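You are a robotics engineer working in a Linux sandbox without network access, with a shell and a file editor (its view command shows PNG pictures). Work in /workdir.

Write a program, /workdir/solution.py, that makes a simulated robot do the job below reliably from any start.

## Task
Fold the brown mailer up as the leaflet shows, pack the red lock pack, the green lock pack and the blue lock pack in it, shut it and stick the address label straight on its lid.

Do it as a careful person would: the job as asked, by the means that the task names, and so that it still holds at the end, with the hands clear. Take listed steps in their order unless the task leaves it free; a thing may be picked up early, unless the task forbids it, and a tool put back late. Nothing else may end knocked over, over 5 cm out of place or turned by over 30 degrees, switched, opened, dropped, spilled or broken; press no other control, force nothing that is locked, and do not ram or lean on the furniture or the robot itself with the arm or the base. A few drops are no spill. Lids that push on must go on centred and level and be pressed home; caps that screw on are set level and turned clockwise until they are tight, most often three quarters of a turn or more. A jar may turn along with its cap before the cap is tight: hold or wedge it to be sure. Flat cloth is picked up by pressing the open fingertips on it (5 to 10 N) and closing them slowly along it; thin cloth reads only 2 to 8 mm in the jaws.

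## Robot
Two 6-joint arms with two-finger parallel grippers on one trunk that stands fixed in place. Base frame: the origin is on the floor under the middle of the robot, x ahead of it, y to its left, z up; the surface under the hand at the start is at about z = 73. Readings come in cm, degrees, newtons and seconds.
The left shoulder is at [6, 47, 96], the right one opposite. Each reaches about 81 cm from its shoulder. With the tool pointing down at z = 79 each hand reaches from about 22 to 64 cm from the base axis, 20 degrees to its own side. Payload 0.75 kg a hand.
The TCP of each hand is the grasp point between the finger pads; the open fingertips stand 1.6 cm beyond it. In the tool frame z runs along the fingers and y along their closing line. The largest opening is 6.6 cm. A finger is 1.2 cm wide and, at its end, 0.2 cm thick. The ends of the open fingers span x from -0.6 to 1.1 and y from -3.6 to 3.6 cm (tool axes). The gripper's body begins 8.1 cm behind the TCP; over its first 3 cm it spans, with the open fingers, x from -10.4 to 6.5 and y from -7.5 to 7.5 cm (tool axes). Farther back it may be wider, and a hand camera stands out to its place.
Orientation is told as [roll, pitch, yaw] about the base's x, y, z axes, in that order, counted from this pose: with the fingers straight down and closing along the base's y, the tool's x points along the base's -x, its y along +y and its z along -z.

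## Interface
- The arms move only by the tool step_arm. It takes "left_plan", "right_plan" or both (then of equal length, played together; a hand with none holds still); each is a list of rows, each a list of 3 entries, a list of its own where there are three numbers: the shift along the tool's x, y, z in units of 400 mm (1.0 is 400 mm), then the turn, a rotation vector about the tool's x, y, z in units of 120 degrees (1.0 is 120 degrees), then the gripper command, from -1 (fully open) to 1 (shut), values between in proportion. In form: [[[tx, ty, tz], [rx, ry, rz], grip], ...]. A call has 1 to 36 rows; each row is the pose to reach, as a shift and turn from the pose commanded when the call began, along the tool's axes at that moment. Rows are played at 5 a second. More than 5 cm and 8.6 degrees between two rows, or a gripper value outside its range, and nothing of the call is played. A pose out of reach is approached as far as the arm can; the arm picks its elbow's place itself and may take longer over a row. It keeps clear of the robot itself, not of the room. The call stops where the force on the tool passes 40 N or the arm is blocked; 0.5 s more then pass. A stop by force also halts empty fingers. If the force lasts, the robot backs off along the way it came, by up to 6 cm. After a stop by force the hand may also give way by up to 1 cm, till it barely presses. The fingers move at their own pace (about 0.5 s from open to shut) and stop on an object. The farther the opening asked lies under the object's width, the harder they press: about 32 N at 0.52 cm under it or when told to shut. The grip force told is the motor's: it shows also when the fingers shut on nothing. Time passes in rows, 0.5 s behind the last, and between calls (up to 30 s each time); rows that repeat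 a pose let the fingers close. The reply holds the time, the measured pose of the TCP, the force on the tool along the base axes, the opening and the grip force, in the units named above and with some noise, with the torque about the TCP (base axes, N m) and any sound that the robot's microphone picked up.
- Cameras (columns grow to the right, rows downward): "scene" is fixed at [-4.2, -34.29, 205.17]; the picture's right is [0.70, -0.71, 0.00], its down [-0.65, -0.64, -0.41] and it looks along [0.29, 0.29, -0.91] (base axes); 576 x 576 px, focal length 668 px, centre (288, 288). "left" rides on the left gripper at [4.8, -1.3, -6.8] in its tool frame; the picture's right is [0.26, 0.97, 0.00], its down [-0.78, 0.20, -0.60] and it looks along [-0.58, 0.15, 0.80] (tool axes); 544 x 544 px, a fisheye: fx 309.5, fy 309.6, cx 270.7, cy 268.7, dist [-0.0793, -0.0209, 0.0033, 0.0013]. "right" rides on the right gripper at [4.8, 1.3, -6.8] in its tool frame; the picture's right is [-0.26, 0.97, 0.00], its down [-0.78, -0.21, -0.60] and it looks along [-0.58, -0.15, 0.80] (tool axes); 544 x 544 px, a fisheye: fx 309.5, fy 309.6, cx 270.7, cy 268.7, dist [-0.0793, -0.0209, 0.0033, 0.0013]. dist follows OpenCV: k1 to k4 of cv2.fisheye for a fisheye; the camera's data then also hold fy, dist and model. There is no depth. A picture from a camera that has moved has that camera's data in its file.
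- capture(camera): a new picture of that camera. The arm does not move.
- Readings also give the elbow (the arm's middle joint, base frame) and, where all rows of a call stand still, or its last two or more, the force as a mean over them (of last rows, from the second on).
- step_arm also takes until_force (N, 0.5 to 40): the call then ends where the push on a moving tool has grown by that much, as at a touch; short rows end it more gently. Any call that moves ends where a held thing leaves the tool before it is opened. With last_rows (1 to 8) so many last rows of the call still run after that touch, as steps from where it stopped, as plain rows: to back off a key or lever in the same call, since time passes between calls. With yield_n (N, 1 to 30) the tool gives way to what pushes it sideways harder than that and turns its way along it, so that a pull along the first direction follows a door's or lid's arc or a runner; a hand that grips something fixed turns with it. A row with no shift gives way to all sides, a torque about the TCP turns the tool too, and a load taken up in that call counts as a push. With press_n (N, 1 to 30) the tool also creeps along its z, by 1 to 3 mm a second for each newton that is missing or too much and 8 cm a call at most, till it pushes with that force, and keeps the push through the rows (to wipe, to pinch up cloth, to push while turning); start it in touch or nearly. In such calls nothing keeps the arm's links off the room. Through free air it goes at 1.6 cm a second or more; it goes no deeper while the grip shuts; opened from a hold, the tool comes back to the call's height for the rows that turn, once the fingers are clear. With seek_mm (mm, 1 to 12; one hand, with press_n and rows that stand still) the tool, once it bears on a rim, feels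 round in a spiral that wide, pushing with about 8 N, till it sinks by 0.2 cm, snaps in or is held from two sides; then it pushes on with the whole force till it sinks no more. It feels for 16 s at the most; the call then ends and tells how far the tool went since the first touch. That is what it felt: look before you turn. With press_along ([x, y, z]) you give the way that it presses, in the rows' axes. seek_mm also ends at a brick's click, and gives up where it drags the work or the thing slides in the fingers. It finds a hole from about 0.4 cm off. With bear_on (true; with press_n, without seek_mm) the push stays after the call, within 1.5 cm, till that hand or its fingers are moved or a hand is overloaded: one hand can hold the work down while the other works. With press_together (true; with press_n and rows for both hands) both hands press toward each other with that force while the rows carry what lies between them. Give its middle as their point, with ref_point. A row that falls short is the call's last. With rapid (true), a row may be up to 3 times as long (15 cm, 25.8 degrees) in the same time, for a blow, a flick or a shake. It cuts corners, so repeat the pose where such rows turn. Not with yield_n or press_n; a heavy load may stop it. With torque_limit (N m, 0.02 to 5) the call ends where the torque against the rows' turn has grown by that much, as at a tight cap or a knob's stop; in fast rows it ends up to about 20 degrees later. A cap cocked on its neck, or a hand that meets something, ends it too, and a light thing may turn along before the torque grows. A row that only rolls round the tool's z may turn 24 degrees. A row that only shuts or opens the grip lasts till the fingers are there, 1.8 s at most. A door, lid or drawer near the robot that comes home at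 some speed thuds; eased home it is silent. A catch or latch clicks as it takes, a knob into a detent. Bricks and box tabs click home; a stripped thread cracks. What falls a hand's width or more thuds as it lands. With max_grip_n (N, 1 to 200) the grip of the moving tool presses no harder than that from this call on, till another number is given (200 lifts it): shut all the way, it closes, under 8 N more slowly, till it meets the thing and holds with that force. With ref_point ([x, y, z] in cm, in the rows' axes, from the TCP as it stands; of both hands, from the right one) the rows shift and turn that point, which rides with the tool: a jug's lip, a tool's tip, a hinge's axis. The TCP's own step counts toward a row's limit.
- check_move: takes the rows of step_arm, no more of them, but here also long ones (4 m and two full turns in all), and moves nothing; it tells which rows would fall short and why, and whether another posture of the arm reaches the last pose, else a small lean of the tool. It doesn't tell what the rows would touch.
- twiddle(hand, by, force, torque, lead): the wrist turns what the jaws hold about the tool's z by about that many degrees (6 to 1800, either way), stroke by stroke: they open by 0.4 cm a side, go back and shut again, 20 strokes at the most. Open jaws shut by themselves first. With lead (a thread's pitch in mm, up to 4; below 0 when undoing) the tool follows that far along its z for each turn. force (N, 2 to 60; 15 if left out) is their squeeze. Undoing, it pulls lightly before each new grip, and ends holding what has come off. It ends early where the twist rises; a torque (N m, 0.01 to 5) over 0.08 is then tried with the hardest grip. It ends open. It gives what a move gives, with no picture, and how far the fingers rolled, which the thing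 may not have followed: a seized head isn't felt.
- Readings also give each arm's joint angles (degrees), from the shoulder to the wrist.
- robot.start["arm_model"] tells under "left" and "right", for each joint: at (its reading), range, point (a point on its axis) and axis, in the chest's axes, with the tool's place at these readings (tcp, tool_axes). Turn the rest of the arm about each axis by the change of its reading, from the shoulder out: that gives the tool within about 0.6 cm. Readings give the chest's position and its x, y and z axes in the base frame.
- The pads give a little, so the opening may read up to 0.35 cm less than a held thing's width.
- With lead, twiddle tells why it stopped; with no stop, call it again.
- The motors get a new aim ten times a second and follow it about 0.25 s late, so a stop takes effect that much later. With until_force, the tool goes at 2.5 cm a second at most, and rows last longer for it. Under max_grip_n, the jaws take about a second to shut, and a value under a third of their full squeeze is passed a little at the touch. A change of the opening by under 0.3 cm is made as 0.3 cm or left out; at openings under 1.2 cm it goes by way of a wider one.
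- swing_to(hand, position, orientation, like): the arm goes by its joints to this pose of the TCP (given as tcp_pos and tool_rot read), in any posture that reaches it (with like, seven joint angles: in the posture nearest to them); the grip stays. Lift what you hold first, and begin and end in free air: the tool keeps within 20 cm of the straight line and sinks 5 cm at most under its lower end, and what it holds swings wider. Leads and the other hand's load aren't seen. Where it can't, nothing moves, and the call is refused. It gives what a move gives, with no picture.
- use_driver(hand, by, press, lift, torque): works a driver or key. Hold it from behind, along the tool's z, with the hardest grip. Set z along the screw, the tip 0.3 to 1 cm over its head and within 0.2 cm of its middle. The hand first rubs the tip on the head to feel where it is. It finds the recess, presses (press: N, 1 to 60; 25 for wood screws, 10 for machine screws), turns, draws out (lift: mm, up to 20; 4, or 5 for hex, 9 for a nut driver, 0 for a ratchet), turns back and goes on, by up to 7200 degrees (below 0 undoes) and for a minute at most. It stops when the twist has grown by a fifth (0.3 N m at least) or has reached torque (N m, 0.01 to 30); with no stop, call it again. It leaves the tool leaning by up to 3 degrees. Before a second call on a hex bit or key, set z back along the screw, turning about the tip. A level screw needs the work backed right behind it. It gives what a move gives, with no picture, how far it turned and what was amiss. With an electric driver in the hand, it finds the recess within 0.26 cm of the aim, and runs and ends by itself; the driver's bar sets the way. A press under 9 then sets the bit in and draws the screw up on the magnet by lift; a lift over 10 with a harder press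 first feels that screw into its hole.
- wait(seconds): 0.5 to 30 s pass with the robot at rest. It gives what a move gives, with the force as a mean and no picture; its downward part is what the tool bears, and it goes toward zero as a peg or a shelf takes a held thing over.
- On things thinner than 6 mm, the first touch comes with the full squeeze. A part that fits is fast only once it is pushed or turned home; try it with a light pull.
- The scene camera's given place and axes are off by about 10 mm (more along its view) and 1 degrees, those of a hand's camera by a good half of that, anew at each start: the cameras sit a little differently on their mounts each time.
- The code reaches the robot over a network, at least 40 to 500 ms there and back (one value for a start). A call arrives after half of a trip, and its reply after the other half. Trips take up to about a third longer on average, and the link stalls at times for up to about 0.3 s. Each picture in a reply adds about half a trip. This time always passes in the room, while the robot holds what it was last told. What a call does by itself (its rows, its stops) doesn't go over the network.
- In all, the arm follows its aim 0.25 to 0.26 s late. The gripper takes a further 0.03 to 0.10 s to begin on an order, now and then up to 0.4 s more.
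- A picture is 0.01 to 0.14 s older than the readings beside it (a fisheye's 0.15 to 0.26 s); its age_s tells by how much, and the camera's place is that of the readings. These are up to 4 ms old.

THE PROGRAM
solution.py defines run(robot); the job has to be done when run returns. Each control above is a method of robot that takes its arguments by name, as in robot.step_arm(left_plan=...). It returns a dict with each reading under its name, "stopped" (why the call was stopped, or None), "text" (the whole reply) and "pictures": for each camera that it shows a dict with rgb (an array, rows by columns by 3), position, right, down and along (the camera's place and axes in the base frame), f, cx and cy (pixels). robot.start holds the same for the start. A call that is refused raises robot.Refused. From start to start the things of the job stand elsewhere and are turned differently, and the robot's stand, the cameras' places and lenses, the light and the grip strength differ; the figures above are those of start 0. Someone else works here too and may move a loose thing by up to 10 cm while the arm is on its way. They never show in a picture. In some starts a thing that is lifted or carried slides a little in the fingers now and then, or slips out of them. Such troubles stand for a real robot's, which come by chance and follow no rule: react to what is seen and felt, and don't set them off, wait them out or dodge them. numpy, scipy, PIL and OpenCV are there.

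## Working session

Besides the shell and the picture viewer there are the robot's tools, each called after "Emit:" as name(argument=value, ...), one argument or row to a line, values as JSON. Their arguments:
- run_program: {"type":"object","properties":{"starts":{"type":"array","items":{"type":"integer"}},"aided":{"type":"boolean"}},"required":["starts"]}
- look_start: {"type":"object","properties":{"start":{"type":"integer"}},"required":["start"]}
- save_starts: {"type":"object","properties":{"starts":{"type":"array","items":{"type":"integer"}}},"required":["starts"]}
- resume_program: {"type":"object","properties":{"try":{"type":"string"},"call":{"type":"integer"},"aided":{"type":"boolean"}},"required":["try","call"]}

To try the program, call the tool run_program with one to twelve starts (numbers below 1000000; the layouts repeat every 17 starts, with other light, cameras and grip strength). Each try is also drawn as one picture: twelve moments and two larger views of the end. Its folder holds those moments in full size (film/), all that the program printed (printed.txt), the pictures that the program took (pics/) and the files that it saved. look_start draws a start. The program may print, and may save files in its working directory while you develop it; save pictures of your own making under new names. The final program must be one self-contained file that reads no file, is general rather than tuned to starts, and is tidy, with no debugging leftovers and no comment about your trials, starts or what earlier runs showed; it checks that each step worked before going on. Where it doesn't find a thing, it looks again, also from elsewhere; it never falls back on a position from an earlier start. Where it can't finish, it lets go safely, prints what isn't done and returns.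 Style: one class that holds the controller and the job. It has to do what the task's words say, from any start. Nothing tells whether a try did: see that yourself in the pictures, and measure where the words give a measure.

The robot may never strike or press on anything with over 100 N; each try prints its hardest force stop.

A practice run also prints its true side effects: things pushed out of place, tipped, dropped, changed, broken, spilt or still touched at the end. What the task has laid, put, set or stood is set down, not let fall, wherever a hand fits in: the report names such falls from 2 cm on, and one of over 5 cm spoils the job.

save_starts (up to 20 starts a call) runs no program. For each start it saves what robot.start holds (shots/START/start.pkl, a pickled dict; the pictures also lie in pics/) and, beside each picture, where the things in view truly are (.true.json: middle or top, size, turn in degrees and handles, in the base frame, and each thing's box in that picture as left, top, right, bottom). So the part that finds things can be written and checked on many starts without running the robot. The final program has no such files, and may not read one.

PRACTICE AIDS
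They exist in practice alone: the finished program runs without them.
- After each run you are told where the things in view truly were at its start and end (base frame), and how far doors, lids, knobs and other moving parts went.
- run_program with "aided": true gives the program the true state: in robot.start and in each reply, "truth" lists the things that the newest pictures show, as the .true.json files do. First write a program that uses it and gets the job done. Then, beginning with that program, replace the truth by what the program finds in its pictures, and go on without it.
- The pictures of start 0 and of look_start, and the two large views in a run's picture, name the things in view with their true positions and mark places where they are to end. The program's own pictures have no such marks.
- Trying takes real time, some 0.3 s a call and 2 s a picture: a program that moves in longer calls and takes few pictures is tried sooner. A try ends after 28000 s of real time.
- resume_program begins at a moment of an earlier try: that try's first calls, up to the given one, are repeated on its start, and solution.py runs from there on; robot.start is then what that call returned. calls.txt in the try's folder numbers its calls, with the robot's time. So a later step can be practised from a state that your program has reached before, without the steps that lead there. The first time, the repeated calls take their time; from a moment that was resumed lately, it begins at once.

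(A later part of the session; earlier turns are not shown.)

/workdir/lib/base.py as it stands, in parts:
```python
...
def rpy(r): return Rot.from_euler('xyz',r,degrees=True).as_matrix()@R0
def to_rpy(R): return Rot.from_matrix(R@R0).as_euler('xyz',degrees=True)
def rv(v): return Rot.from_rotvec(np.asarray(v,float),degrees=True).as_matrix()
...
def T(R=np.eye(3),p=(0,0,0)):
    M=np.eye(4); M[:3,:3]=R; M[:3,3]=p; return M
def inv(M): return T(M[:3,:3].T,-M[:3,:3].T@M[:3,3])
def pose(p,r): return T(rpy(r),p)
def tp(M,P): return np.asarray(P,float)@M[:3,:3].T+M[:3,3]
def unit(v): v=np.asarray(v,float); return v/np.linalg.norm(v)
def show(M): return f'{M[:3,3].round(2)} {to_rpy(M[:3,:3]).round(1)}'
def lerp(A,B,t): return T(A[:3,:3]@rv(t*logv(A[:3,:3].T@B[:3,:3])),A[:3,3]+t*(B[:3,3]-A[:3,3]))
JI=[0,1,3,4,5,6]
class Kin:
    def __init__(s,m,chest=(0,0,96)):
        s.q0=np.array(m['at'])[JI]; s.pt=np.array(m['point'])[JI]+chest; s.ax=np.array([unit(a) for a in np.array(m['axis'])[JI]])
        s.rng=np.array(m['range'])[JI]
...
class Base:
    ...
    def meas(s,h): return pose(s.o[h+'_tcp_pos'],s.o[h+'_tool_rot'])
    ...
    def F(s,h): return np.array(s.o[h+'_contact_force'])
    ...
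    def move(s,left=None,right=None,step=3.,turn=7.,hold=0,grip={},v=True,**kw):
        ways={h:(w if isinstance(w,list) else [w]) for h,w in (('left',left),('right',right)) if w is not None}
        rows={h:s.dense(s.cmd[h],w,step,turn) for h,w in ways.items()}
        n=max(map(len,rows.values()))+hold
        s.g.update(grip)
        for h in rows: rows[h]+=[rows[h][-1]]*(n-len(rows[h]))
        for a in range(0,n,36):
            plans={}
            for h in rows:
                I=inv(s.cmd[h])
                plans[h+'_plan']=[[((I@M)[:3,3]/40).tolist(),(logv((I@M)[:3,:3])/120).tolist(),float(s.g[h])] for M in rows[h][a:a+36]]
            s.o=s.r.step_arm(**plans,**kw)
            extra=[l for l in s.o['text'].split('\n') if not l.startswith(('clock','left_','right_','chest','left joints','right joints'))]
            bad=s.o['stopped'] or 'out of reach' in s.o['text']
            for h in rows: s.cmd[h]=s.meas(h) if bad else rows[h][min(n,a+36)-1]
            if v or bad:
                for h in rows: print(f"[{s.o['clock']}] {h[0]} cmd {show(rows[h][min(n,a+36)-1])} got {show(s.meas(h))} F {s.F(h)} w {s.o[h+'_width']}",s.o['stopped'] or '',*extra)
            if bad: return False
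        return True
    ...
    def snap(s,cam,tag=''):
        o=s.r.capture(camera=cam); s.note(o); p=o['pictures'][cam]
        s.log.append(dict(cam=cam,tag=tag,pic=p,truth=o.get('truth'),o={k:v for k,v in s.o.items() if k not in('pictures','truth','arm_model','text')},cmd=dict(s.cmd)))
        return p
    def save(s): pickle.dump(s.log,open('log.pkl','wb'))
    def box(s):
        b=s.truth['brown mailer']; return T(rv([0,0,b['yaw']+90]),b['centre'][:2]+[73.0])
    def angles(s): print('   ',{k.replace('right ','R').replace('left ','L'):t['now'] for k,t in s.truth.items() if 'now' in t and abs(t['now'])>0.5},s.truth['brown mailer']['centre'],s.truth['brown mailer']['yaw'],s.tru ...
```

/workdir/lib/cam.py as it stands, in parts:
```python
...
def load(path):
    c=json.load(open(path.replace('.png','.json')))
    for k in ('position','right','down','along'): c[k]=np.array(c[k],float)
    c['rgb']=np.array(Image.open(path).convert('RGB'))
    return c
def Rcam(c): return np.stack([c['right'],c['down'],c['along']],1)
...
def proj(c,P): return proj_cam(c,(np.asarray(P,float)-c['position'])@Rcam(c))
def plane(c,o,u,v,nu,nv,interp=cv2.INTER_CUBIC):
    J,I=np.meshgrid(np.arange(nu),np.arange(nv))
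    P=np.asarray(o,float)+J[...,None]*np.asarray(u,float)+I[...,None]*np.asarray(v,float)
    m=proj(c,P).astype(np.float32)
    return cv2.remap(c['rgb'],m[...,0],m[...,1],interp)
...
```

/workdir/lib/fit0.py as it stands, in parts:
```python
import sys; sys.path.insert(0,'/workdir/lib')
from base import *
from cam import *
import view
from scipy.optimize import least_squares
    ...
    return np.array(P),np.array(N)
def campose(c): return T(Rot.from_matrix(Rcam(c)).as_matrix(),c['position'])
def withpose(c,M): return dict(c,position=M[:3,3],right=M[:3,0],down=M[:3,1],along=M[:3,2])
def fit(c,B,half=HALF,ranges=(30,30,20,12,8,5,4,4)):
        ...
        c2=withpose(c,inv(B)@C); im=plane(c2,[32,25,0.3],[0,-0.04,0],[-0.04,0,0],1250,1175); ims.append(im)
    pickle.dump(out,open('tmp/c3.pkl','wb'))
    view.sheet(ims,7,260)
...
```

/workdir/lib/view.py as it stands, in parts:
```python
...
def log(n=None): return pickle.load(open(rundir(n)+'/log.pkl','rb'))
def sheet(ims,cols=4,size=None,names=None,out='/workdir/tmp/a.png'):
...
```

View /workdir/tmp/a.png

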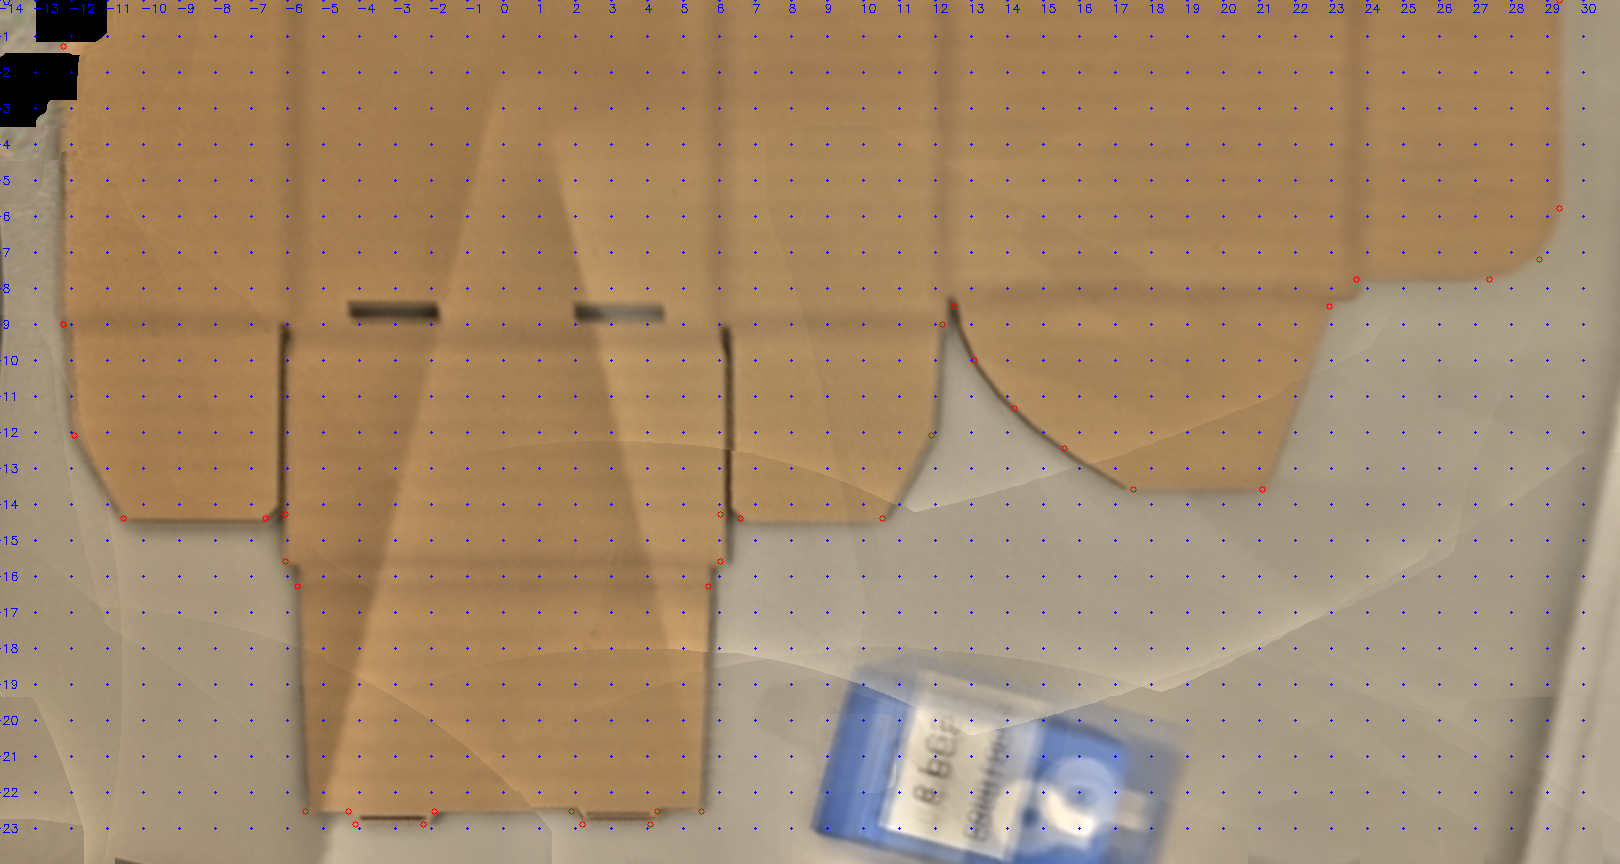

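```bash
cd /workdir && cat > tmp/ov.py <<'EOF'
import sys; sys.path.insert(0,'/workdir/lib')
from fit0 import *
L=view.log(3); Cs=pickle.load(open('tmp/c3.pkl','rb'))
ims=[]
for i in (0,7,21):
    c=withpose(L[i]['pic'],Cs[i]); im=cv2.resize((255*(c['rgb']/255.)**0.6).astype(np.uint8),None,fx=2,fy=2,interpolation=cv2.INTER_CUBIC)
    def line(a,b,col):
        u=proj(c,np.linspace(a,b,120))*2+0.5
        for p in u:
            if np.abs(p).max()<2000: cv2.circle(im,tuple(p.round().astype(int)),1,col,-1)
    line([20,-50,89],[20,50,89],(255,0,0)); line([20,-50,85],[20,50,85],(0,255,0)); line([13,-50,73],[13,50,73],(0,0,255))
    ims.append(im[::-1,::-1])
view.sheet(ims,3,640)
# solve the edges from sight lines
def rays(c,u):
    u=np.array(u,float); x=(u[:,0]-c['cx'])/c['f']; y=(u[:,1]-c['cy'])/c['fy']; d=np.hypot(x,y); th=d.copy(); k=c['dist']
    for _ in range(20): t2=th*th; th=d/(1+t2*(k[0]+t2*(k[1]+t2*(k[2]+t2*k[3]))))
    return np.c_[np.sin(th)*x/d,np.sin(th)*y/d,np.cos(th)]@Rcam(c).T
im2=[]
for i in (0,3,6,7,12,14,17,20,21):
    c=withpose(L[i]['pic'],Cs[i]); p=c['position']
    ang=np.radians(np.arange(-20,110,0.25)); ys=np.arange(-30,30,1.0)
    P=p+np.stack([-np.sin(ang)[:,None]*20+0*ys,0*ang[:,None]+ys,-np.cos(ang)[:,None]*20+0*ys],-1)
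    m=proj(c,P).astype(np.float32); im=cv2.remap(c['rgb'],m[...,0],m[...,1],cv2.INTER_LINEAR)
    im=np.ascontiguousarray(np.repeat((255*(im/255.)**0.6).astype(np.uint8),3,1))
    for a in range(-20,110,10): cv2.putText(im,f'-{a}',(0,(a+20)*4+4),0,0.35,(255,0,0))
    cv2.putText(im,f'{p[0]:.1f} {p[2]:.1f}',(60,12),0,0.45,(0,0,255)); im2.append(im)
Image.fromarray(np.hstack(im2)).save('tmp/b.png')
EOF
python3 tmp/ov.py
```

```text
(no output)
```

View /workdir/tmp/b.png

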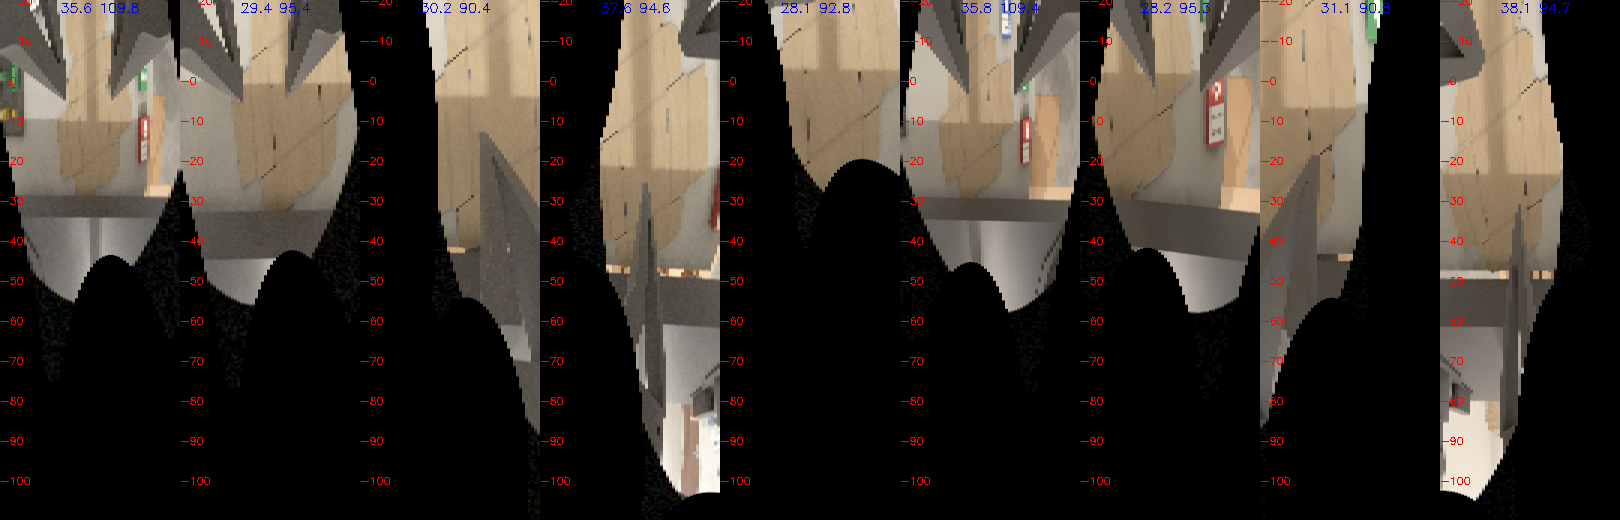

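```bash
cd /workdir && cat > tmp/gr.py <<'EOF'
import sys; sys.path.insert(0,'/workdir/lib')
from fit0 import *
L=view.log(3); B=T(rv([0,0,-13.2]),[28.7,-3.6,73.0])
ims=[];s=26
for i,ax in ((34,0),(30,1),(32,1)):
    e=L[i]; C,n,m,u,t=fit(e['pic'],B); c=withpose(e['pic'],C)
    M=pose(e['o']['left_tcp_pos'],e['o']['left_tool_rot']); M=T(rv([-1.8,1.9,2.8])@M[:3,:3],M[:3,3]+[0.2,-0.2,-0.2])
    print(tp(inv(M),C[:3,3]))
    im=plane(c,M[:3,3]-12*M[:3,ax]-22*M[:3,2],M[:3,ax]/s,M[:3,2]/s,22*s,26*s)
    im=(255*(im/255.)**0.55).astype(np.uint8)
    for a in range(-12,10):
        for z in range(-22,4): cv2.circle(im,((a+12)*s,(z+22)*s),1,(255,0,0),-1)
        cv2.putText(im,str(a),((a+12)*s-6,10),0,0.3,(0,0,255))
    for z in range(-22,4): cv2.putText(im,str(z),(0,(z+22)*s+3),0,0.35,(0,0,255))
    ims.append(im)
Image.fromarray(np.hstack(ims)).save('tmp/a.png')
EOF
python3 tmp/gr.py
```

```text
[  3.39 -35.43  -3.83]
[35.59  3.29 -3.97]
[35.55  3.23 -4.01]
```

View /workdir/tmp/a.png

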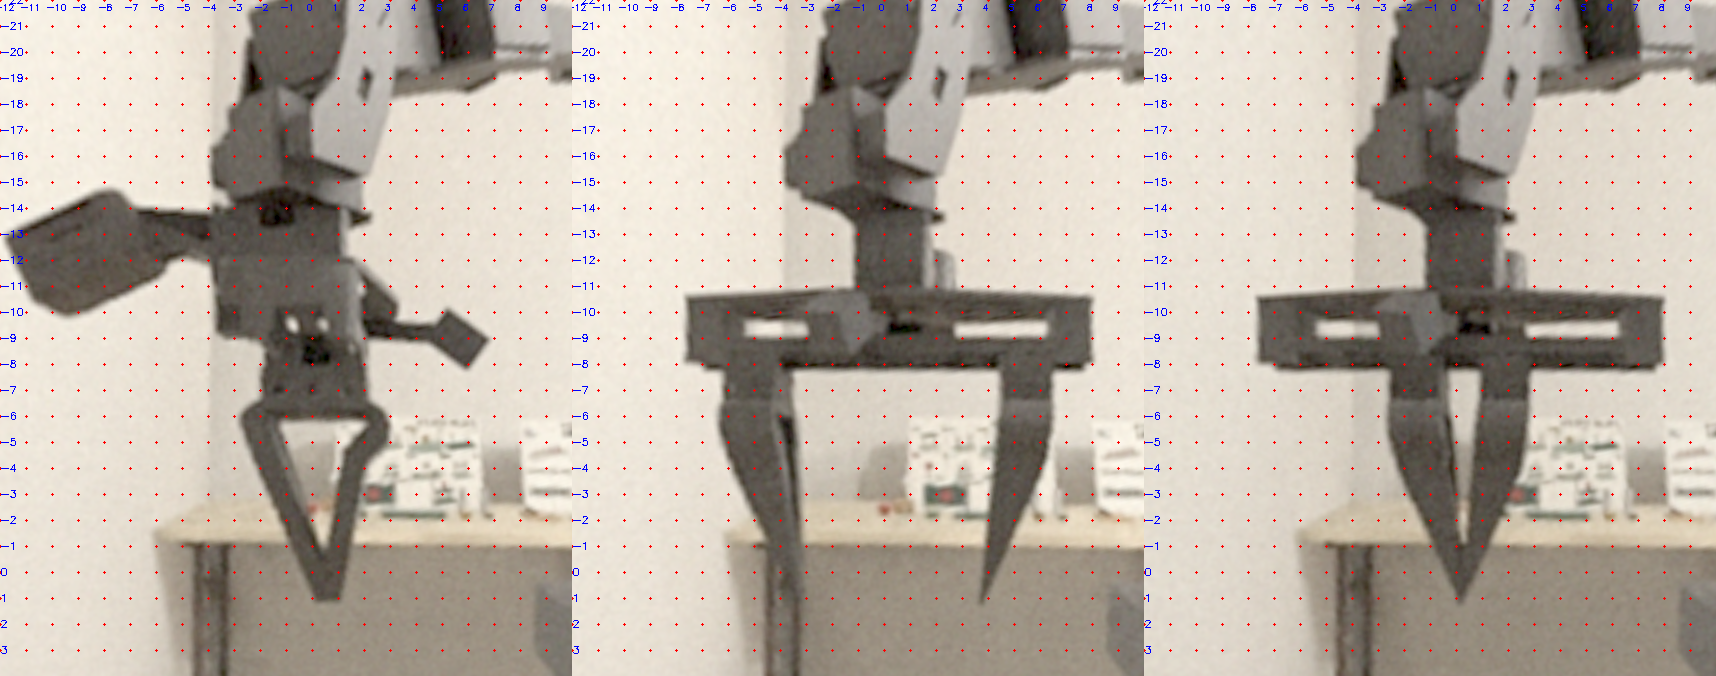

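```bash
cd /workdir && cat >> lib/base.py <<'EOF'
def at(R,point,target):
    return T(R,np.asarray(target,float)-R@np.asarray(point,float))
TIP=np.array([0.25,0,1.6])
EOF
cat > solution.py <<'EOF'
import sys; sys.path.insert(0,'/workdir/lib')
from base import *
def run(robot):
    b=Base(robot); B=b.box()
    hold=lambda z:B@at(rpy([0,-15,-90]),TIP,[2,3,z])
    R=rpy([55,0,0]); low=TIP+[0,-3.5,0]
    P=lambda y,z,R=R:T(p=[-0.3,-0.6,0])@B@at(R,low,[0,y,z])
    b.move(left=hold(8),right=P(-25,8),hold=1)
    b.move(left=hold(2),right=P(-25,2),hold=2)
    for z in (1,0.5,0,-0.5,-1):
        b.move(left=hold(z),right=P(-25,z),hold=2); print('tips',tp(inv(B)@b.meas('left'),TIP),tp(inv(B)@b.meas('right'),low))
    b.snap('right'); b.snap('left')
    for y in (-24,-23,-22,-21,-20):
        b.move(right=P(y,-0.6),step=0.5,hold=1); print('tip',tp(inv(B)@b.meas('right'),low)); b.snap('right',str(y)); b.angles()
    b.snap('scene')
    b.save()
EOF
```

```text
(no output)
```

Emit:
run_program(
  starts=[4],
  aided=true,
)

```text
start 4: the program ran to its end; ended at 18 s after 20 calls; force stops 0; side effects: order box is still touched; picture: runs/004_start4/film.png
truly, at the start (base frame, cm): brown mailer middle [28.7, -3.6, 73.1], turned -103.0 degrees; red lock pack middle [26.3, 26.7, 74.0], turned -96.0 degrees; brown mailer inside top [29.1, -3.6, 73.3], turned -103.0 degrees; green lock pack middle [37.5, 25.1, 74.0], turned 89.0 degrees; blue lock pack middle [45.9, 14.7, 74.0], turned -88.0 degrees; address label middle [49.5, -35.0, 80.5], turned -111.0 degrees; brown mailer left inner wall middle [33.1, 15.4, 73.1], turned to 0.0 degrees (shut 90.0, open 0.0); brown mailer left wall top middle [32.3, 12.0, 73.1], turned to 0.0 degrees (shut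 90.0, open 0.0); brown mailer left back ear middle [40.0, 5.7, 73.1], turned to 0.0 degrees (shut 90.0, open 0.0); brown mailer left outer wall middle [31.5, 8.6, 73.1], turned to -0.0 degrees (shut 90.0, open 0.0); brown mailer right back ear middle [34.7, -16.9, 73.1], turned to 0.0 degrees (shut 90.0, open 0.0); brown mailer left lid wing middle [48.6, 2.6, 73.1], turned to 0.0 degrees (shut 90.0, open 0.0); brown mailer right outer wall middle [25.8, -15.7, 73.1], turned to -0.0 degrees (shut 90.0, open 0.0); brown mailer right wall top middle [25.0, -19.1, 73.1], turned to 0.0 degrees (shut 90.0, open 0.0); brown mailer back wall middle [37.5, -5.6, 73.1], turned to -0.0 degrees (shut 90.0, open 0.0); brown mailer right inner wall middle [24.3, -22.5, 73.1], turned to 0.0 degrees (shut 90.0, open 0.0)
truly, at the end (base frame, cm): brown mailer middle [29.0, -4.1, 73.1], turned -103.0 degrees; red lock pack middle [26.3, 26.7, 74.0], turned -96.0 degrees; brown mailer inside top [29.4, -4.2, 73.3], turned -103.0 degrees; green lock pack middle [37.5, 25.1, 74.0], turned 89.0 degrees; blue lock pack middle [45.9, 14.7, 74.0], turned -88.0 degrees; address label middle [49.5, -35.0, 80.5], turned -111.0 degrees; brown mailer right inner wall middle [24.6, -23.0, 73.2], turned to 0.0 degrees (shut 90.0, open 0.0); brown mailer back wall middle [37.8, -6.1, 73.1], turned to 0.0 degrees (shut 90.0, open 0.0); brown mailer left outer wall middle [31.8, 8.1, 73.2], turned to 0.0 degrees (shut 90.0, open 0.0); brown mailer right wall top middle [25.4, -19.7, 73.2], turned to 0.0 degrees (shut 90.0, open 0.0); brown mailer left back ear middle [40.3, 5.2, 73.2], turned to 0.0 degrees (shut 90.0, open 0.0); brown mailer front wall middle [20.2, -2.0, 73.2], turned to 0.1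 degrees (shut 90.0, open 0.0); brown mailer left wall top middle [32.6, 11.5, 73.2], turned to -0.0 degrees (shut 90.0, open 0.0); brown mailer right outer wall middle [26.2, -16.3, 73.2], turned to 0.1 degrees (shut 90.0, open 0.0); brown mailer left front ear middle [22.9, 9.3, 73.2], turned to 0.0 degrees (shut 90.0, open 0.0); brown mailer lid middle [46.5, -8.1, 73.2], turned to -0.0 degrees (shut 90.0, open 0.0)
truly, parts that move: brown mailer left inner wall turns from 90 (shut) to 0 (open) degrees: 0 at the start, 0 to 0 on the way, 0 at the end; brown mailer left wall top turns from 90 (shut) to 0 (open) degrees: 0 at the start, 0 to 0 on the way, -0 at the end; brown mailer left back ear turns from 90 (shut) to 0 (open) degrees: 0 at the start, 0 to 0 on the way, 0 at the end; brown mailer left outer wall turns from 90 (shut) to 0 (open) degrees: -0 at the start, -0 to -0 on the way, 0 at the end; brown mailer right back ear turns from 90 (shut) to 0 (open) degrees: 0 at the start, 0 to 0 on the way, 0 at the end; brown mailer left lid wing turns from 90 (shut) to 0 (open) degrees: 0 at the start, 0 to 0 on the way, 0 at the end; brown mailer right outer wall turns from 90 (shut) to 0 (open) degrees: -0 at the start, -0 to 0.1 on the way, 0.1 at the end; brown mailer right wall top turns from 90 (shut) to 0 (open) degrees: 0 at the start, 0 to 0 on the way, 0 at the end
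got [ 23.29 -27.61  78.97] [ 55.3   0.  -13. ] F [-1.2 -0.9  6.2] w 6.6  right hand out of reach, approached as far as the arm can: row 1 (row 1: the arm would meet the robot's body; short by 2.8 cm and 0.0 degrees)
tips [2.22 2.72 0.2 ] [ -0.12 -25.29   2.18]
[10.5] l cmd [31.36 -0.96 73.61] [  -0.  -15. -103.] got [31.66 -1.5  74.73] [   1.1  -16.2 -103.1] F [-0.3  2.8 21.6] w 6.56  right hand out of reach, approached as far as the arm can: row 1 (row 1: the arm would meet the robot's body; short by 1.5 cm and 0.0 degrees)
[10.5] r cmd [ 23.18 -27.94  75.78] [ 55.   0. -13.] got [ 23.3  -27.59  78.98] [ 55.3   0.  -13. ] F [-0.1 -0.8  5.1] w 6.6  right hand out of reach, approached as far as the arm can: row 1 (row 1: the arm would meet the robot's body; short by 1.5 cm and 0.0 degrees)
tips [2.44 2.51 0.12] [ -0.12 -25.27   2.19]
[12.2] r cmd [ 23.4  -26.96  76.18] [ 55.   0. -13.] got [ 23.32 -27.58  78.98] [ 55.4   0.  -13. ] F [-1.4  0.9  6.2] w 6.6  right hand out of reach, approached as far as the arm can: row 1 (row 1: the arm would meet the robot's body; short by 0.5 cm and 0.0 degrees)
tip [ -0.1  -25.25   2.19]
    {} [29.0, -4.1, 73.1] -103.0 0
[13.5] r cmd [ 23.63 -25.99  76.18] [ 55.   0. -13.] got [ 23.34 -27.59  78.95] [ 55.3   0.  -13.1] F [-1.4 -0.4  5.9] w 6.6  right hand out of reach, approached as far as the arm can: row 1 (row 1: the arm would meet the robot's body; short by 0.4 cm and 0.0 degrees)
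tip [ -0.08 -25.26   2.16]
    {} [29.0, -4.1, 73.1] -103.0 0
[15.0] r cmd [ 23.85 -25.01  76.18] [ 55.   0. -13.] got [ 23.36 -27.61  78.95] [ 55.4   0.  -13.1] F [-0.7 -0.8  6.8] w 6.6  right hand out of reach, approached as far as the arm can: row 1 (row 1: the arm would meet the robot's body; short by 0.5 cm and 0.0 degrees)
tip [ -0.05 -25.27   2.16]
    {} [29.0, -4.1, 73.1] -103.0 0
[16.3] r cmd [ 24.08 -24.04  76.18] [ 55.   0. -13.] got [ 23.38 -27.6   78.95] [ 55.4   0.  -13.1] F [-0.4 -0.3  6. ] w 6.6  right hand out of reach, approached as far as the arm can: row 1 (row 1: the arm would meet the robot's body; short by 0.5 cm and 0.0 degrees)
tip [ -0.04 -25.25   2.16]
    {} [29.0, -4.1, 73.1] -103.0 0
[17.6] r cmd [ 24.3  -23.06  76.18] [ 55.   0. -13.] got [ 23.4  -27.6   78.95] [ 55.4  -0.1 -13.1] F [-0.6 -0.7  5.6] w 6.6  right hand out of reach, approached as far as the arm can: row 1 (row 1: the arm would meet the robot's body; short by 0.5 cm and 0.0 degrees)
tip [ -0.01 -25.25   2.16]
    {} [29.0, -4.1, 73.1] -103.0 0
```

```bash
cd /workdir && cat $(ls -d runs/* | tail -1)/printed.txt | head -24; python3 lib/view.py - "range(8)" 4 400
```

```text
[3.9] l cmd [31.36 -0.96 82.61] [   0.  -15. -103.] got [31.74 -0.48 82.7 ] [   0.5  -14.3 -102.9] F [-7.2  9.9  2. ] w 6.6 
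[3.9] r cmd [ 23.18 -27.94  84.78] [ 55.   0. -13.] got [ 23.53 -27.49  85.08] [ 55.6  -0.5 -12.9] F [1.7 0.8 3.8] w 6.6 
[5.5] l cmd [31.36 -0.96 76.61] [  -0.  -15. -103.] got [31.82 -0.98 77.31] [   0.9  -14.7 -102.9] F [ 0.8 -0.4  2.8] w 6.6 
[5.5] r cmd [ 23.18 -27.94  78.78] [ 55.   0. -13.] got [ 23.15 -27.61  79.06] [ 55.2   0.2 -12.8] F [-2.5 -0.5  6.7] w 6.6 
[6.4] l cmd [31.36 -0.96 75.61] [  -0.  -15. -103.] got [31.79 -0.94 76.22] [   0.8  -14.6 -102.9] F [ 1.1 -0.1  3.1] w 6.6  right hand out of reach, approached as far as the arm can: row 1 (row 1: the arm would meet the robot's body; short by 0.8 cm and 0.0 degrees)
[6.4] r cmd [ 23.18 -27.94  77.78] [ 55.   0. -13.] got [ 23.17 -27.61  79.01] [ 55.2   0.1 -12.8] F [-2.4  0.4  6.1] w 6.6  right hand out of reach, approached as far as the arm can: row 1 (row 1: the arm would meet the robot's body; short by 0.8 cm and 0.0 degrees)
tips [2.44 3.13 1.61] [ -0.24 -25.32   2.22]
[7.5] l cmd [31.36 -0.96 75.11] [  -0.  -15. -103.] got [31.39 -0.92 74.86] [  -0.1  -14.7 -103.1] F [-2.6  5.3  3.2] w 6.6  right hand out of reach, approached as far as the arm can: row 1 (row 1: the arm would meet the robot's body; short by 1.8 cm and 0.0 degrees)
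[7.5] r cmd [ 23.18 -27.94  77.28] [ 55.   0. -13.] got [ 23.24 -27.62  78.98] [ 55.3   0.  -12.9] F [-1.6 -0.8  5.7] w 6.6  right hand out of reach, approached as far as the arm can: row 1 (row 1: the arm would meet the robot's body; short by 1.8 cm and 0.0 degrees)
tips [2.02 3.05 0.25] [ -0.17 -25.31   2.19]
[8.5] l cmd [31.36 -0.96 74.61] [   0.  -15. -103.] got [31.37 -1.09 74.83] [  -0.2  -15.3 -103. ] F [-2.4  4.4  6.2] w 6.6  right hand out of reach, approached as far as the arm can: row 1 (row 1: the arm would meet the robot's body; short by 2.4 cm and 0.0 degrees)
[8.5] r cmd [ 23.18 -27.94  76.78] [ 55.   0. -13.] got [ 23.28 -27.62  78.97] [ 55.3   0.  -13. ] F [-1.7 -0.7  7. ] w 6.6  right hand out of reach, approached as far as the arm can: row 1 (row 1: the arm would meet the robot's body; short by 2.4 cm and 0.0 degrees)
tips [2.03 2.87 0.22] [ -0.13 -25.3    2.18]
[9.5] l cmd [31.36 -0.96 74.11] [  -0.  -15. -103.] got [31.51 -1.26 74.81] [   0.3  -15.8 -103.1] F [-4.5  7.1 14.4] w 6.53  right hand out of reach, approached as far as the arm can: row 1 (row 1: the arm would meet the robot's body; short by 2.8 cm and 0.0 degrees)
[9.5] r cmd [ 23.18 -27.94  76.28] [ 55.   0. -13.] got [ 23.29 -27.61  78.97] [ 55.3   0.  -13. ] F [-1.2 -0.9  6.2] w 6.6  right hand out of reach, approached as far as the arm can: row 1 (row 1: the arm would meet the robot's body; short by 2.8 cm and 0.0 degrees)
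tips [2.22 2.72 0.2 ] [ -0.12 -25.29   2.18]
[10.5] l cmd [31.36 -0.96 73.61] [  -0.  -15. -103.] got [31.66 -1.5  74.73] [   1.1  -16.2 -103.1] F [-0.3  2.8 21.6] w 6.56  right hand out of reach, approached as far as the arm can: row 1 (row 1: the arm would meet the robot's body; short by 1.5 cm and 0.0 degrees)
[10.5] r cmd [ 23.18 -27.94  75.78] [ 55.   0. -13.] got [ 23.3  -27.59  78.98] [ 55.3   0.  -13. ] F [-0.1 -0.8  5.1] w 6.6  right hand out of reach, approached as far as the arm can: row 1 (row 1: the arm would meet the robot's body; short by 1.5 cm and 0.0 degrees)
tips [2.44 2.51 0.12] [ -0.12 -25.27   2.19]
[12.2] r cmd [ 23.4  -26.96  76.18] [ 55.   0. -13.] got [ 23.32 -27.58  78.98] [ 55.4   0.  -13. ] F [-1.4  0.9  6.2] w 6.6  right hand out of reach, approached as far as the arm can: row 1 (row 1: the arm would meet the robot's body; short by 0.5 cm and 0.0 degrees)
tip [ -0.1  -25.25   2.19]
    {} [29.0, -4.1, 73.1] -103.0 0
[13.5] r cmd [ 23.63 -25.99  76.18] [ 55.   0. -13.] got [ 23.34 -27.59  78.95] [ 55.3   0.  -13.1] F [-1.4 -0.4  5.9] w 6.6  right hand out of reach, approached as far as the arm can: row 1 (row 1: the arm would meet the robot's body; short by 0.4 cm and 0.0 degrees)
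tip [ -0.08 -25.26   2.16]
```

View /workdir/tmp/a.png

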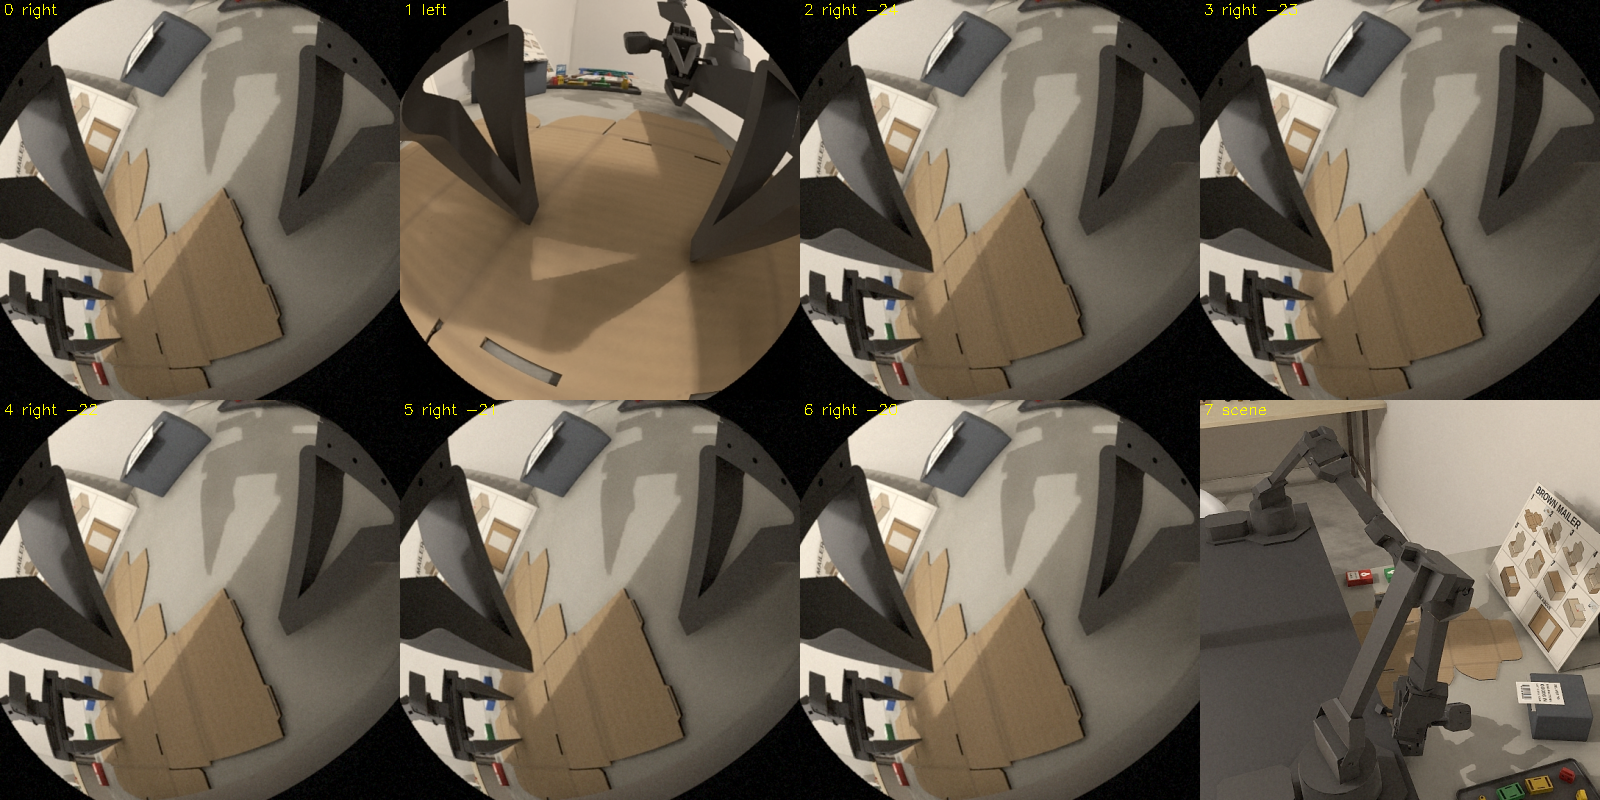

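```bash
cd /workdir && python3 - <<'EOF'
s=open('lib/base.py').read()
s=s.replace("""            for h in rows: s.cmd[h]=s.meas(h) if bad else rows[h][min(n,a+36)-1]
""","""            for h in rows: s.cmd[h]=s.meas(h) if (s.o['stopped'] or h+' hand out of reach' in s.o['text']) else rows[h][min(n,a+36)-1]
""")
s=s.replace("JI=[0,1,3,4,5,6]","""JI=[0,1,3,4,5,6]
import builtins
def print(*a,**k):
    with open('out.txt','a') as f: builtins.print(*a,**k,file=f)""")
s=s.replace("def show(M): return f'{M[:3,3].round(2)} {to_rpy(M[:3,:3]).round(1)}'","def show(M): return '%.1f %.1f %.1f/%.0f %.0f %.0f'%(*M[:3,3],*to_rpy(M[:3,:3]))")
s=s.replace("F {s.F(h)} w","F {s.F(h).round(0)} w")
open('lib/base.py','w').write(s)
s=open('lib/fit0.py').read()
s=s.replace("from cam import *","from cam import *\nfrom builtins import print")
open('lib/fit0.py','w').write(s)
EOF
cat > o.sh <<'EOF'
#!/bin/bash
d=$(ls -d /workdir/runs/* | tail -1); cat $d/out.txt; tail -n 8 $d/printed.txt
EOF
chmod +x o.sh
cat > solution.py <<'EOF'
import sys; sys.path.insert(0,'/workdir/lib')
from base import *
def run(robot):
    b=Base(robot); B=b.box()
    L=lambda B,z:B@at(rpy([0,-20,-90]),TIP,[3,7,z])
    Rr=lambda B,z:B@at(rpy([0,-20,90]),TIP,[3,-7,z])
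    b.move(left=L(B,8),right=Rr(B,8),hold=1,grip={'left':1,'right':1})
    b.move(left=L(B,2),right=Rr(B,2),hold=1)
    b.move(left=L(B,-0.5),right=Rr(B,-0.5),hold=1,step=0.7)
    b.snap('scene'); b.angles()
    G=T(p=[31.5,3,73])
    b.move(left=[L(lerp(B,G,t),-0.5) for t in (.33,.66,1)],right=[Rr(lerp(B,G,t),-0.5) for t in (.33,.66,1)],hold=1,step=1.5)
    b.snap('scene'); b.angles()
    b.move(right=Rr(G,10))
    B=b.box()
    R=rpy([30,0,0]); low=TIP+[0,-3.5,0]
    P=lambda y,z,R=R:T(p=[-0.3,-0.6,0])@B@at(R,low,[0,y,z])
    b.move(right=P(-25,8),hold=1,grip={'right':-1})
    b.move(right=P(-25,2),hold=1)
    for z in (0.5,0,-0.5):
        b.move(right=P(-25,z),hold=2); print('tips',tp(inv(B)@b.meas('right'),low))
    for y in (-23,-22,-21,-20):
        b.move(right=P(y,-0.4),step=0.5,hold=1); print('tip',tp(inv(B)@b.meas('right'),low)); b.snap('right',str(y)); b.angles()
    b.snap('scene')
    b.save()
EOF
```

```text
(no output)
```

Emit:
run_program(
  starts=[4],
  aided=true,
)

```text
start 4: the program ran to its end; ended at 30 s after 21 calls; force stops 4, the hardest at 55 N; side effects: order box is still touched; picture: runs/005_start4/film.png
truly, at the start (base frame, cm): brown mailer middle [28.7, -3.6, 73.1], turned -103.0 degrees; red lock pack middle [26.3, 26.7, 74.0], turned -96.0 degrees; brown mailer inside top [29.1, -3.6, 73.3], turned -103.0 degrees; green lock pack middle [37.5, 25.1, 74.0], turned 89.0 degrees; blue lock pack middle [45.9, 14.7, 74.0], turned -88.0 degrees; address label middle [49.5, -35.0, 80.5], turned -111.0 degrees; brown mailer left inner wall middle [33.1, 15.4, 73.1], turned to 0.0 degrees (shut 90.0, open 0.0); brown mailer left wall top middle [32.3, 12.0, 73.1], turned to 0.0 degrees (shut 90.0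, open 0.0); brown mailer left back ear middle [40.0, 5.7, 73.1], turned to 0.0 degrees (shut 90.0, open 0.0); brown mailer left outer wall middle [31.5, 8.6, 73.1], turned to -0.0 degrees (shut 90.0, open 0.0); brown mailer right back ear middle [34.7, -16.9, 73.1], turned to 0.0 degrees (shut 90.0, open 0.0); brown mailer left lid wing middle [48.6, 2.6, 73.1], turned to 0.0 degrees (shut 90.0, open 0.0); brown mailer right outer wall middle [25.8, -15.7, 73.1], turned to -0.0 degrees (shut 90.0, open 0.0); brown mailer right wall top middle [25.0, -19.1, 73.1], turned to 0.0 degrees (shut 90.0, open 0.0); brown mailer back wall middle [37.5, -5.6, 73.1], turned to -0.0 degrees (shut 90.0, open 0.0); brown mailer right inner wall middle [24.3, -22.5, 73.1], turned to 0.0 degrees (shut 90.0, open 0.0)
truly, at the end (base frame, cm): brown mailer middle [31.3, 1.6, 73.1], turned -96.0 degrees; red lock pack middle [26.2, 27.1, 74.0], turned -91.0 degrees; brown mailer inside top [31.7, 1.6, 73.3], turned -96.0 degrees; green lock pack middle [37.6, 26.2, 74.0], turned 84.0 degrees; blue lock pack middle [46.5, 16.5, 74.0], turned -106.0 degrees; address label middle [49.5, -35.0, 80.5], turned -111.0 degrees; brown mailer right inner wall middle [29.4, -17.7, 73.2], turned to 0.0 degrees (shut 90.0, open 0.0); brown mailer left outer wall middle [32.6, 14.0, 73.2], turned to 0.1 degrees (shut 90.0, open 0.0); brown mailer left back ear middle [41.4, 12.3, 73.2], turned to 0.3 degrees (shut 90.0, open 0.0); brown mailer right wall top middle [29.7, -14.3, 73.1], turned to -0.0 degrees (shut 90.0, open 0.0); brown mailer left wall top middle [32.9, 17.5, 73.2], turned to -0.0 degrees (shut 90.0, open 0.0); brown mailer back wall middle [40.3, 0.7, 73.2], turned to 0.0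 degrees (shut 90.0, open 0.0); brown mailer left inner wall middle [33.3, 20.9, 73.2], turned to -0.0 degrees (shut 90.0, open 0.0); brown mailer right outer wall middle [30.1, -10.8, 73.1], turned to -0.0 degrees (shut 90.0, open 0.0); brown mailer left front ear middle [23.6, 14.1, 73.2], turned to 0.0 degrees (shut 90.0, open 0.0); brown mailer front wall middle [22.3, 2.5, 73.2], turned to 0.1 degrees (shut 90.0, open 0.0)
truly, parts that move: brown mailer left inner wall turns from 90 (shut) to 0 (open) degrees: 0 at the start, 0 to 0 on the way, -0 at the end; brown mailer left wall top turns from 90 (shut) to 0 (open) degrees: 0 at the start, 0 to 0 on the way, -0 at the end; brown mailer left back ear turns from 90 (shut) to 0 (open) degrees: 0 at the start, 0 to 0.4 on the way, 0.3 at the end; brown mailer left outer wall turns from 90 (shut) to 0 (open) degrees: -0 at the start, -0 to 0.2 on the way, 0.1 at the end; brown mailer right back ear turns from 90 (shut) to 0 (open) degrees: 0 at the start, 0 to 0.1 on the way, 0.1 at the end; brown mailer left lid wing turns from 90 (shut) to 0 (open) degrees: 0 at the start, 0 to 0.1 on the way, 0.1 at the end; brown mailer right outer wall turns from 90 (shut) to 0 (open) degrees: -0 at the start, -0 to -0 on the way, -0 at the end; brown mailer right wall top turns from 90 (shut) to 0 (open) degrees: 0 at the start, 0 to 0 on the way, -0 at the end
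```

```bash
cd /workdir && ./o.sh; python3 lib/view.py - "[1,2,3,4,5,6]" 3 450
```

```text
[3.9] l cmd 33.3 2.9 82.6/0 -20 -103 got 33.6 3.3 82.7/0 -19 -103 F [-7.  8.  3.] w 0.0 
[3.9] r cmd 30.0 -11.4 82.6/-0 -20 77 got 30.1 -11.3 83.3/-0 -20 77 F [-0.  0.  3.] w 0.0 
[5.3] l cmd 33.3 2.9 76.6/0 -20 -103 got 33.8 2.8 77.3/0 -20 -103 F [1. 0. 3.] w 0.0 
[5.3] r cmd 30.0 -11.4 76.6/0 -20 77 got 30.3 -11.2 77.4/-0 -21 77 F [1. 1. 5.] w 0.0 
[7.1] l cmd 33.3 2.9 74.1/0 -20 -103 got 33.7 2.9 74.8/0 -20 -103 F [-5.  8.  9.] w 0.0 
[7.1] r cmd 30.0 -11.4 74.1/-0 -20 77 got 30.2 -11.3 74.8/-0 -20 77 F [-2. -3.  6.] w 0.0 
    {} [28.7, -3.6, 73.1] -103.0 0
[9.7] l cmd 34.5 10.3 74.1/0 -20 -90 got 34.6 9.2 74.8/1 -21 -91 F [ 6. -9.  5.] w 0.0 
[9.7] r cmd 34.5 -4.3 74.1/0 -20 90 got 34.8 -4.2 74.7/-0 -20 89 F [ -8. -10.   9.] w 0.0 
    {} [31.3, 1.5, 73.1] -96.0 0
[11.7] r cmd 34.5 -4.3 84.6/0 -20 90 got 34.2 -4.7 83.4/1 -19 90 F [ 1.  0. -6.] w 0.0 
[15.5] r cmd 28.9 -21.8 84.1/30 0 -6 got 28.8 -21.6 84.0/30 0 -6 F [ 6.  6. -4.] w 6.6 
[16.9] r cmd 28.9 -21.8 78.1/30 0 -6 got 29.1 -21.6 78.9/31 -1 -6 F [3. 0. 3.] w 6.6 
[18.3] r cmd 28.9 -21.8 76.6/30 0 -6 got 29.0 -21.6 77.2/31 -0 -6 F [-0.  1.  4.] w 6.6 
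tips [ -0.09 -25.45   1.  ]
[19.6] r cmd 28.9 -21.8 76.1/30 0 -6 got 28.9 -21.7 76.7/31 -0 -6 F [-2. -2.  4.] w 6.6 
tips [ -0.2  -25.53   0.5 ]
[21.1] r cmd 28.9 -21.8 75.6/30 0 -6 got 28.9 -21.8 76.2/30 -0 -6 F [-5. -7. 12.] w 6.6 
tips [ -0.2  -25.59   0.05]
[22.6] r cmd 29.1 -19.8 75.7/30 0 -6 got 29.0 -21.8 76.2/30 1 -8 F [0. 0. 3.] w 6.6 stopped in row 4 (right hand): the force on the tool passed its limit at 46 N (the readings are from after the stop); the commanded pose is now the measured one stops so far: 1, the hardest at 46 N stopped in row 4 (right hand): the force on the tool passed its limit at 46 N (the readings are from after the stop); the commanded pose is now the measured one
tip [ -0.21 -25.62   0.02]
    {} [31.3, 1.6, 73.1] -96.0 0
[24.6] r cmd 29.2 -18.8 75.7/30 0 -6 got 29.1 -21.8 76.1/30 1 -9 F [-2. -0.  5.] w 6.6 stopped in row 5 (right hand): the force on the tool passed its limit at 55 N (the readings are from after the stop); the commanded pose is now the measured one stops so far: 2, the hardest at 55 N stopped in row 5 (right hand): the force on the tool passed its limit at 55 N (the readings are from after the stop); the commanded pose is now the measured one
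tip [ -0.21 -25.62   0.02]
    {} [31.3, 1.6, 73.1] -96.0 0
[26.8] r cmd 29.3 -17.8 75.7/30 0 -6 got 29.1 -21.8 76.1/29 1 -10 F [-2. -1.  3.] w 6.6 stopped in row 5 (right hand): the force on the tool passed its limit at 46 N (the readings are from after the stop); the commanded pose is now the measured one stops so far: 3, the hardest at 55 N stopped in row 5 (right hand): the force on the tool passed its limit at 46 N (the readings are from after the stop); the commanded pose is now the measured one
tip [ -0.2  -25.62   0.01]
    {} [31.3, 1.6, 73.1] -96.0 0
[28.9] r cmd 29.4 -16.8 75.7/30 0 -6 got 29.2 -21.8 76.1/29 2 -11 F [-1. -2.  6.] w 6.6 stopped in row 5 (right hand): the force on the tool passed its limit at 46 N (the readings are from after the stop); the commanded pose is now the measured one stops so far: 4, the hardest at 55 N stopped in row 5 (right hand): the force on the tool passed its limit at 46 N (the readings are from after the stop); the commanded pose is now the measured one
tip [ -0.2  -25.61   0.02]
    {} [31.3, 1.6, 73.1] -96.0 0
```

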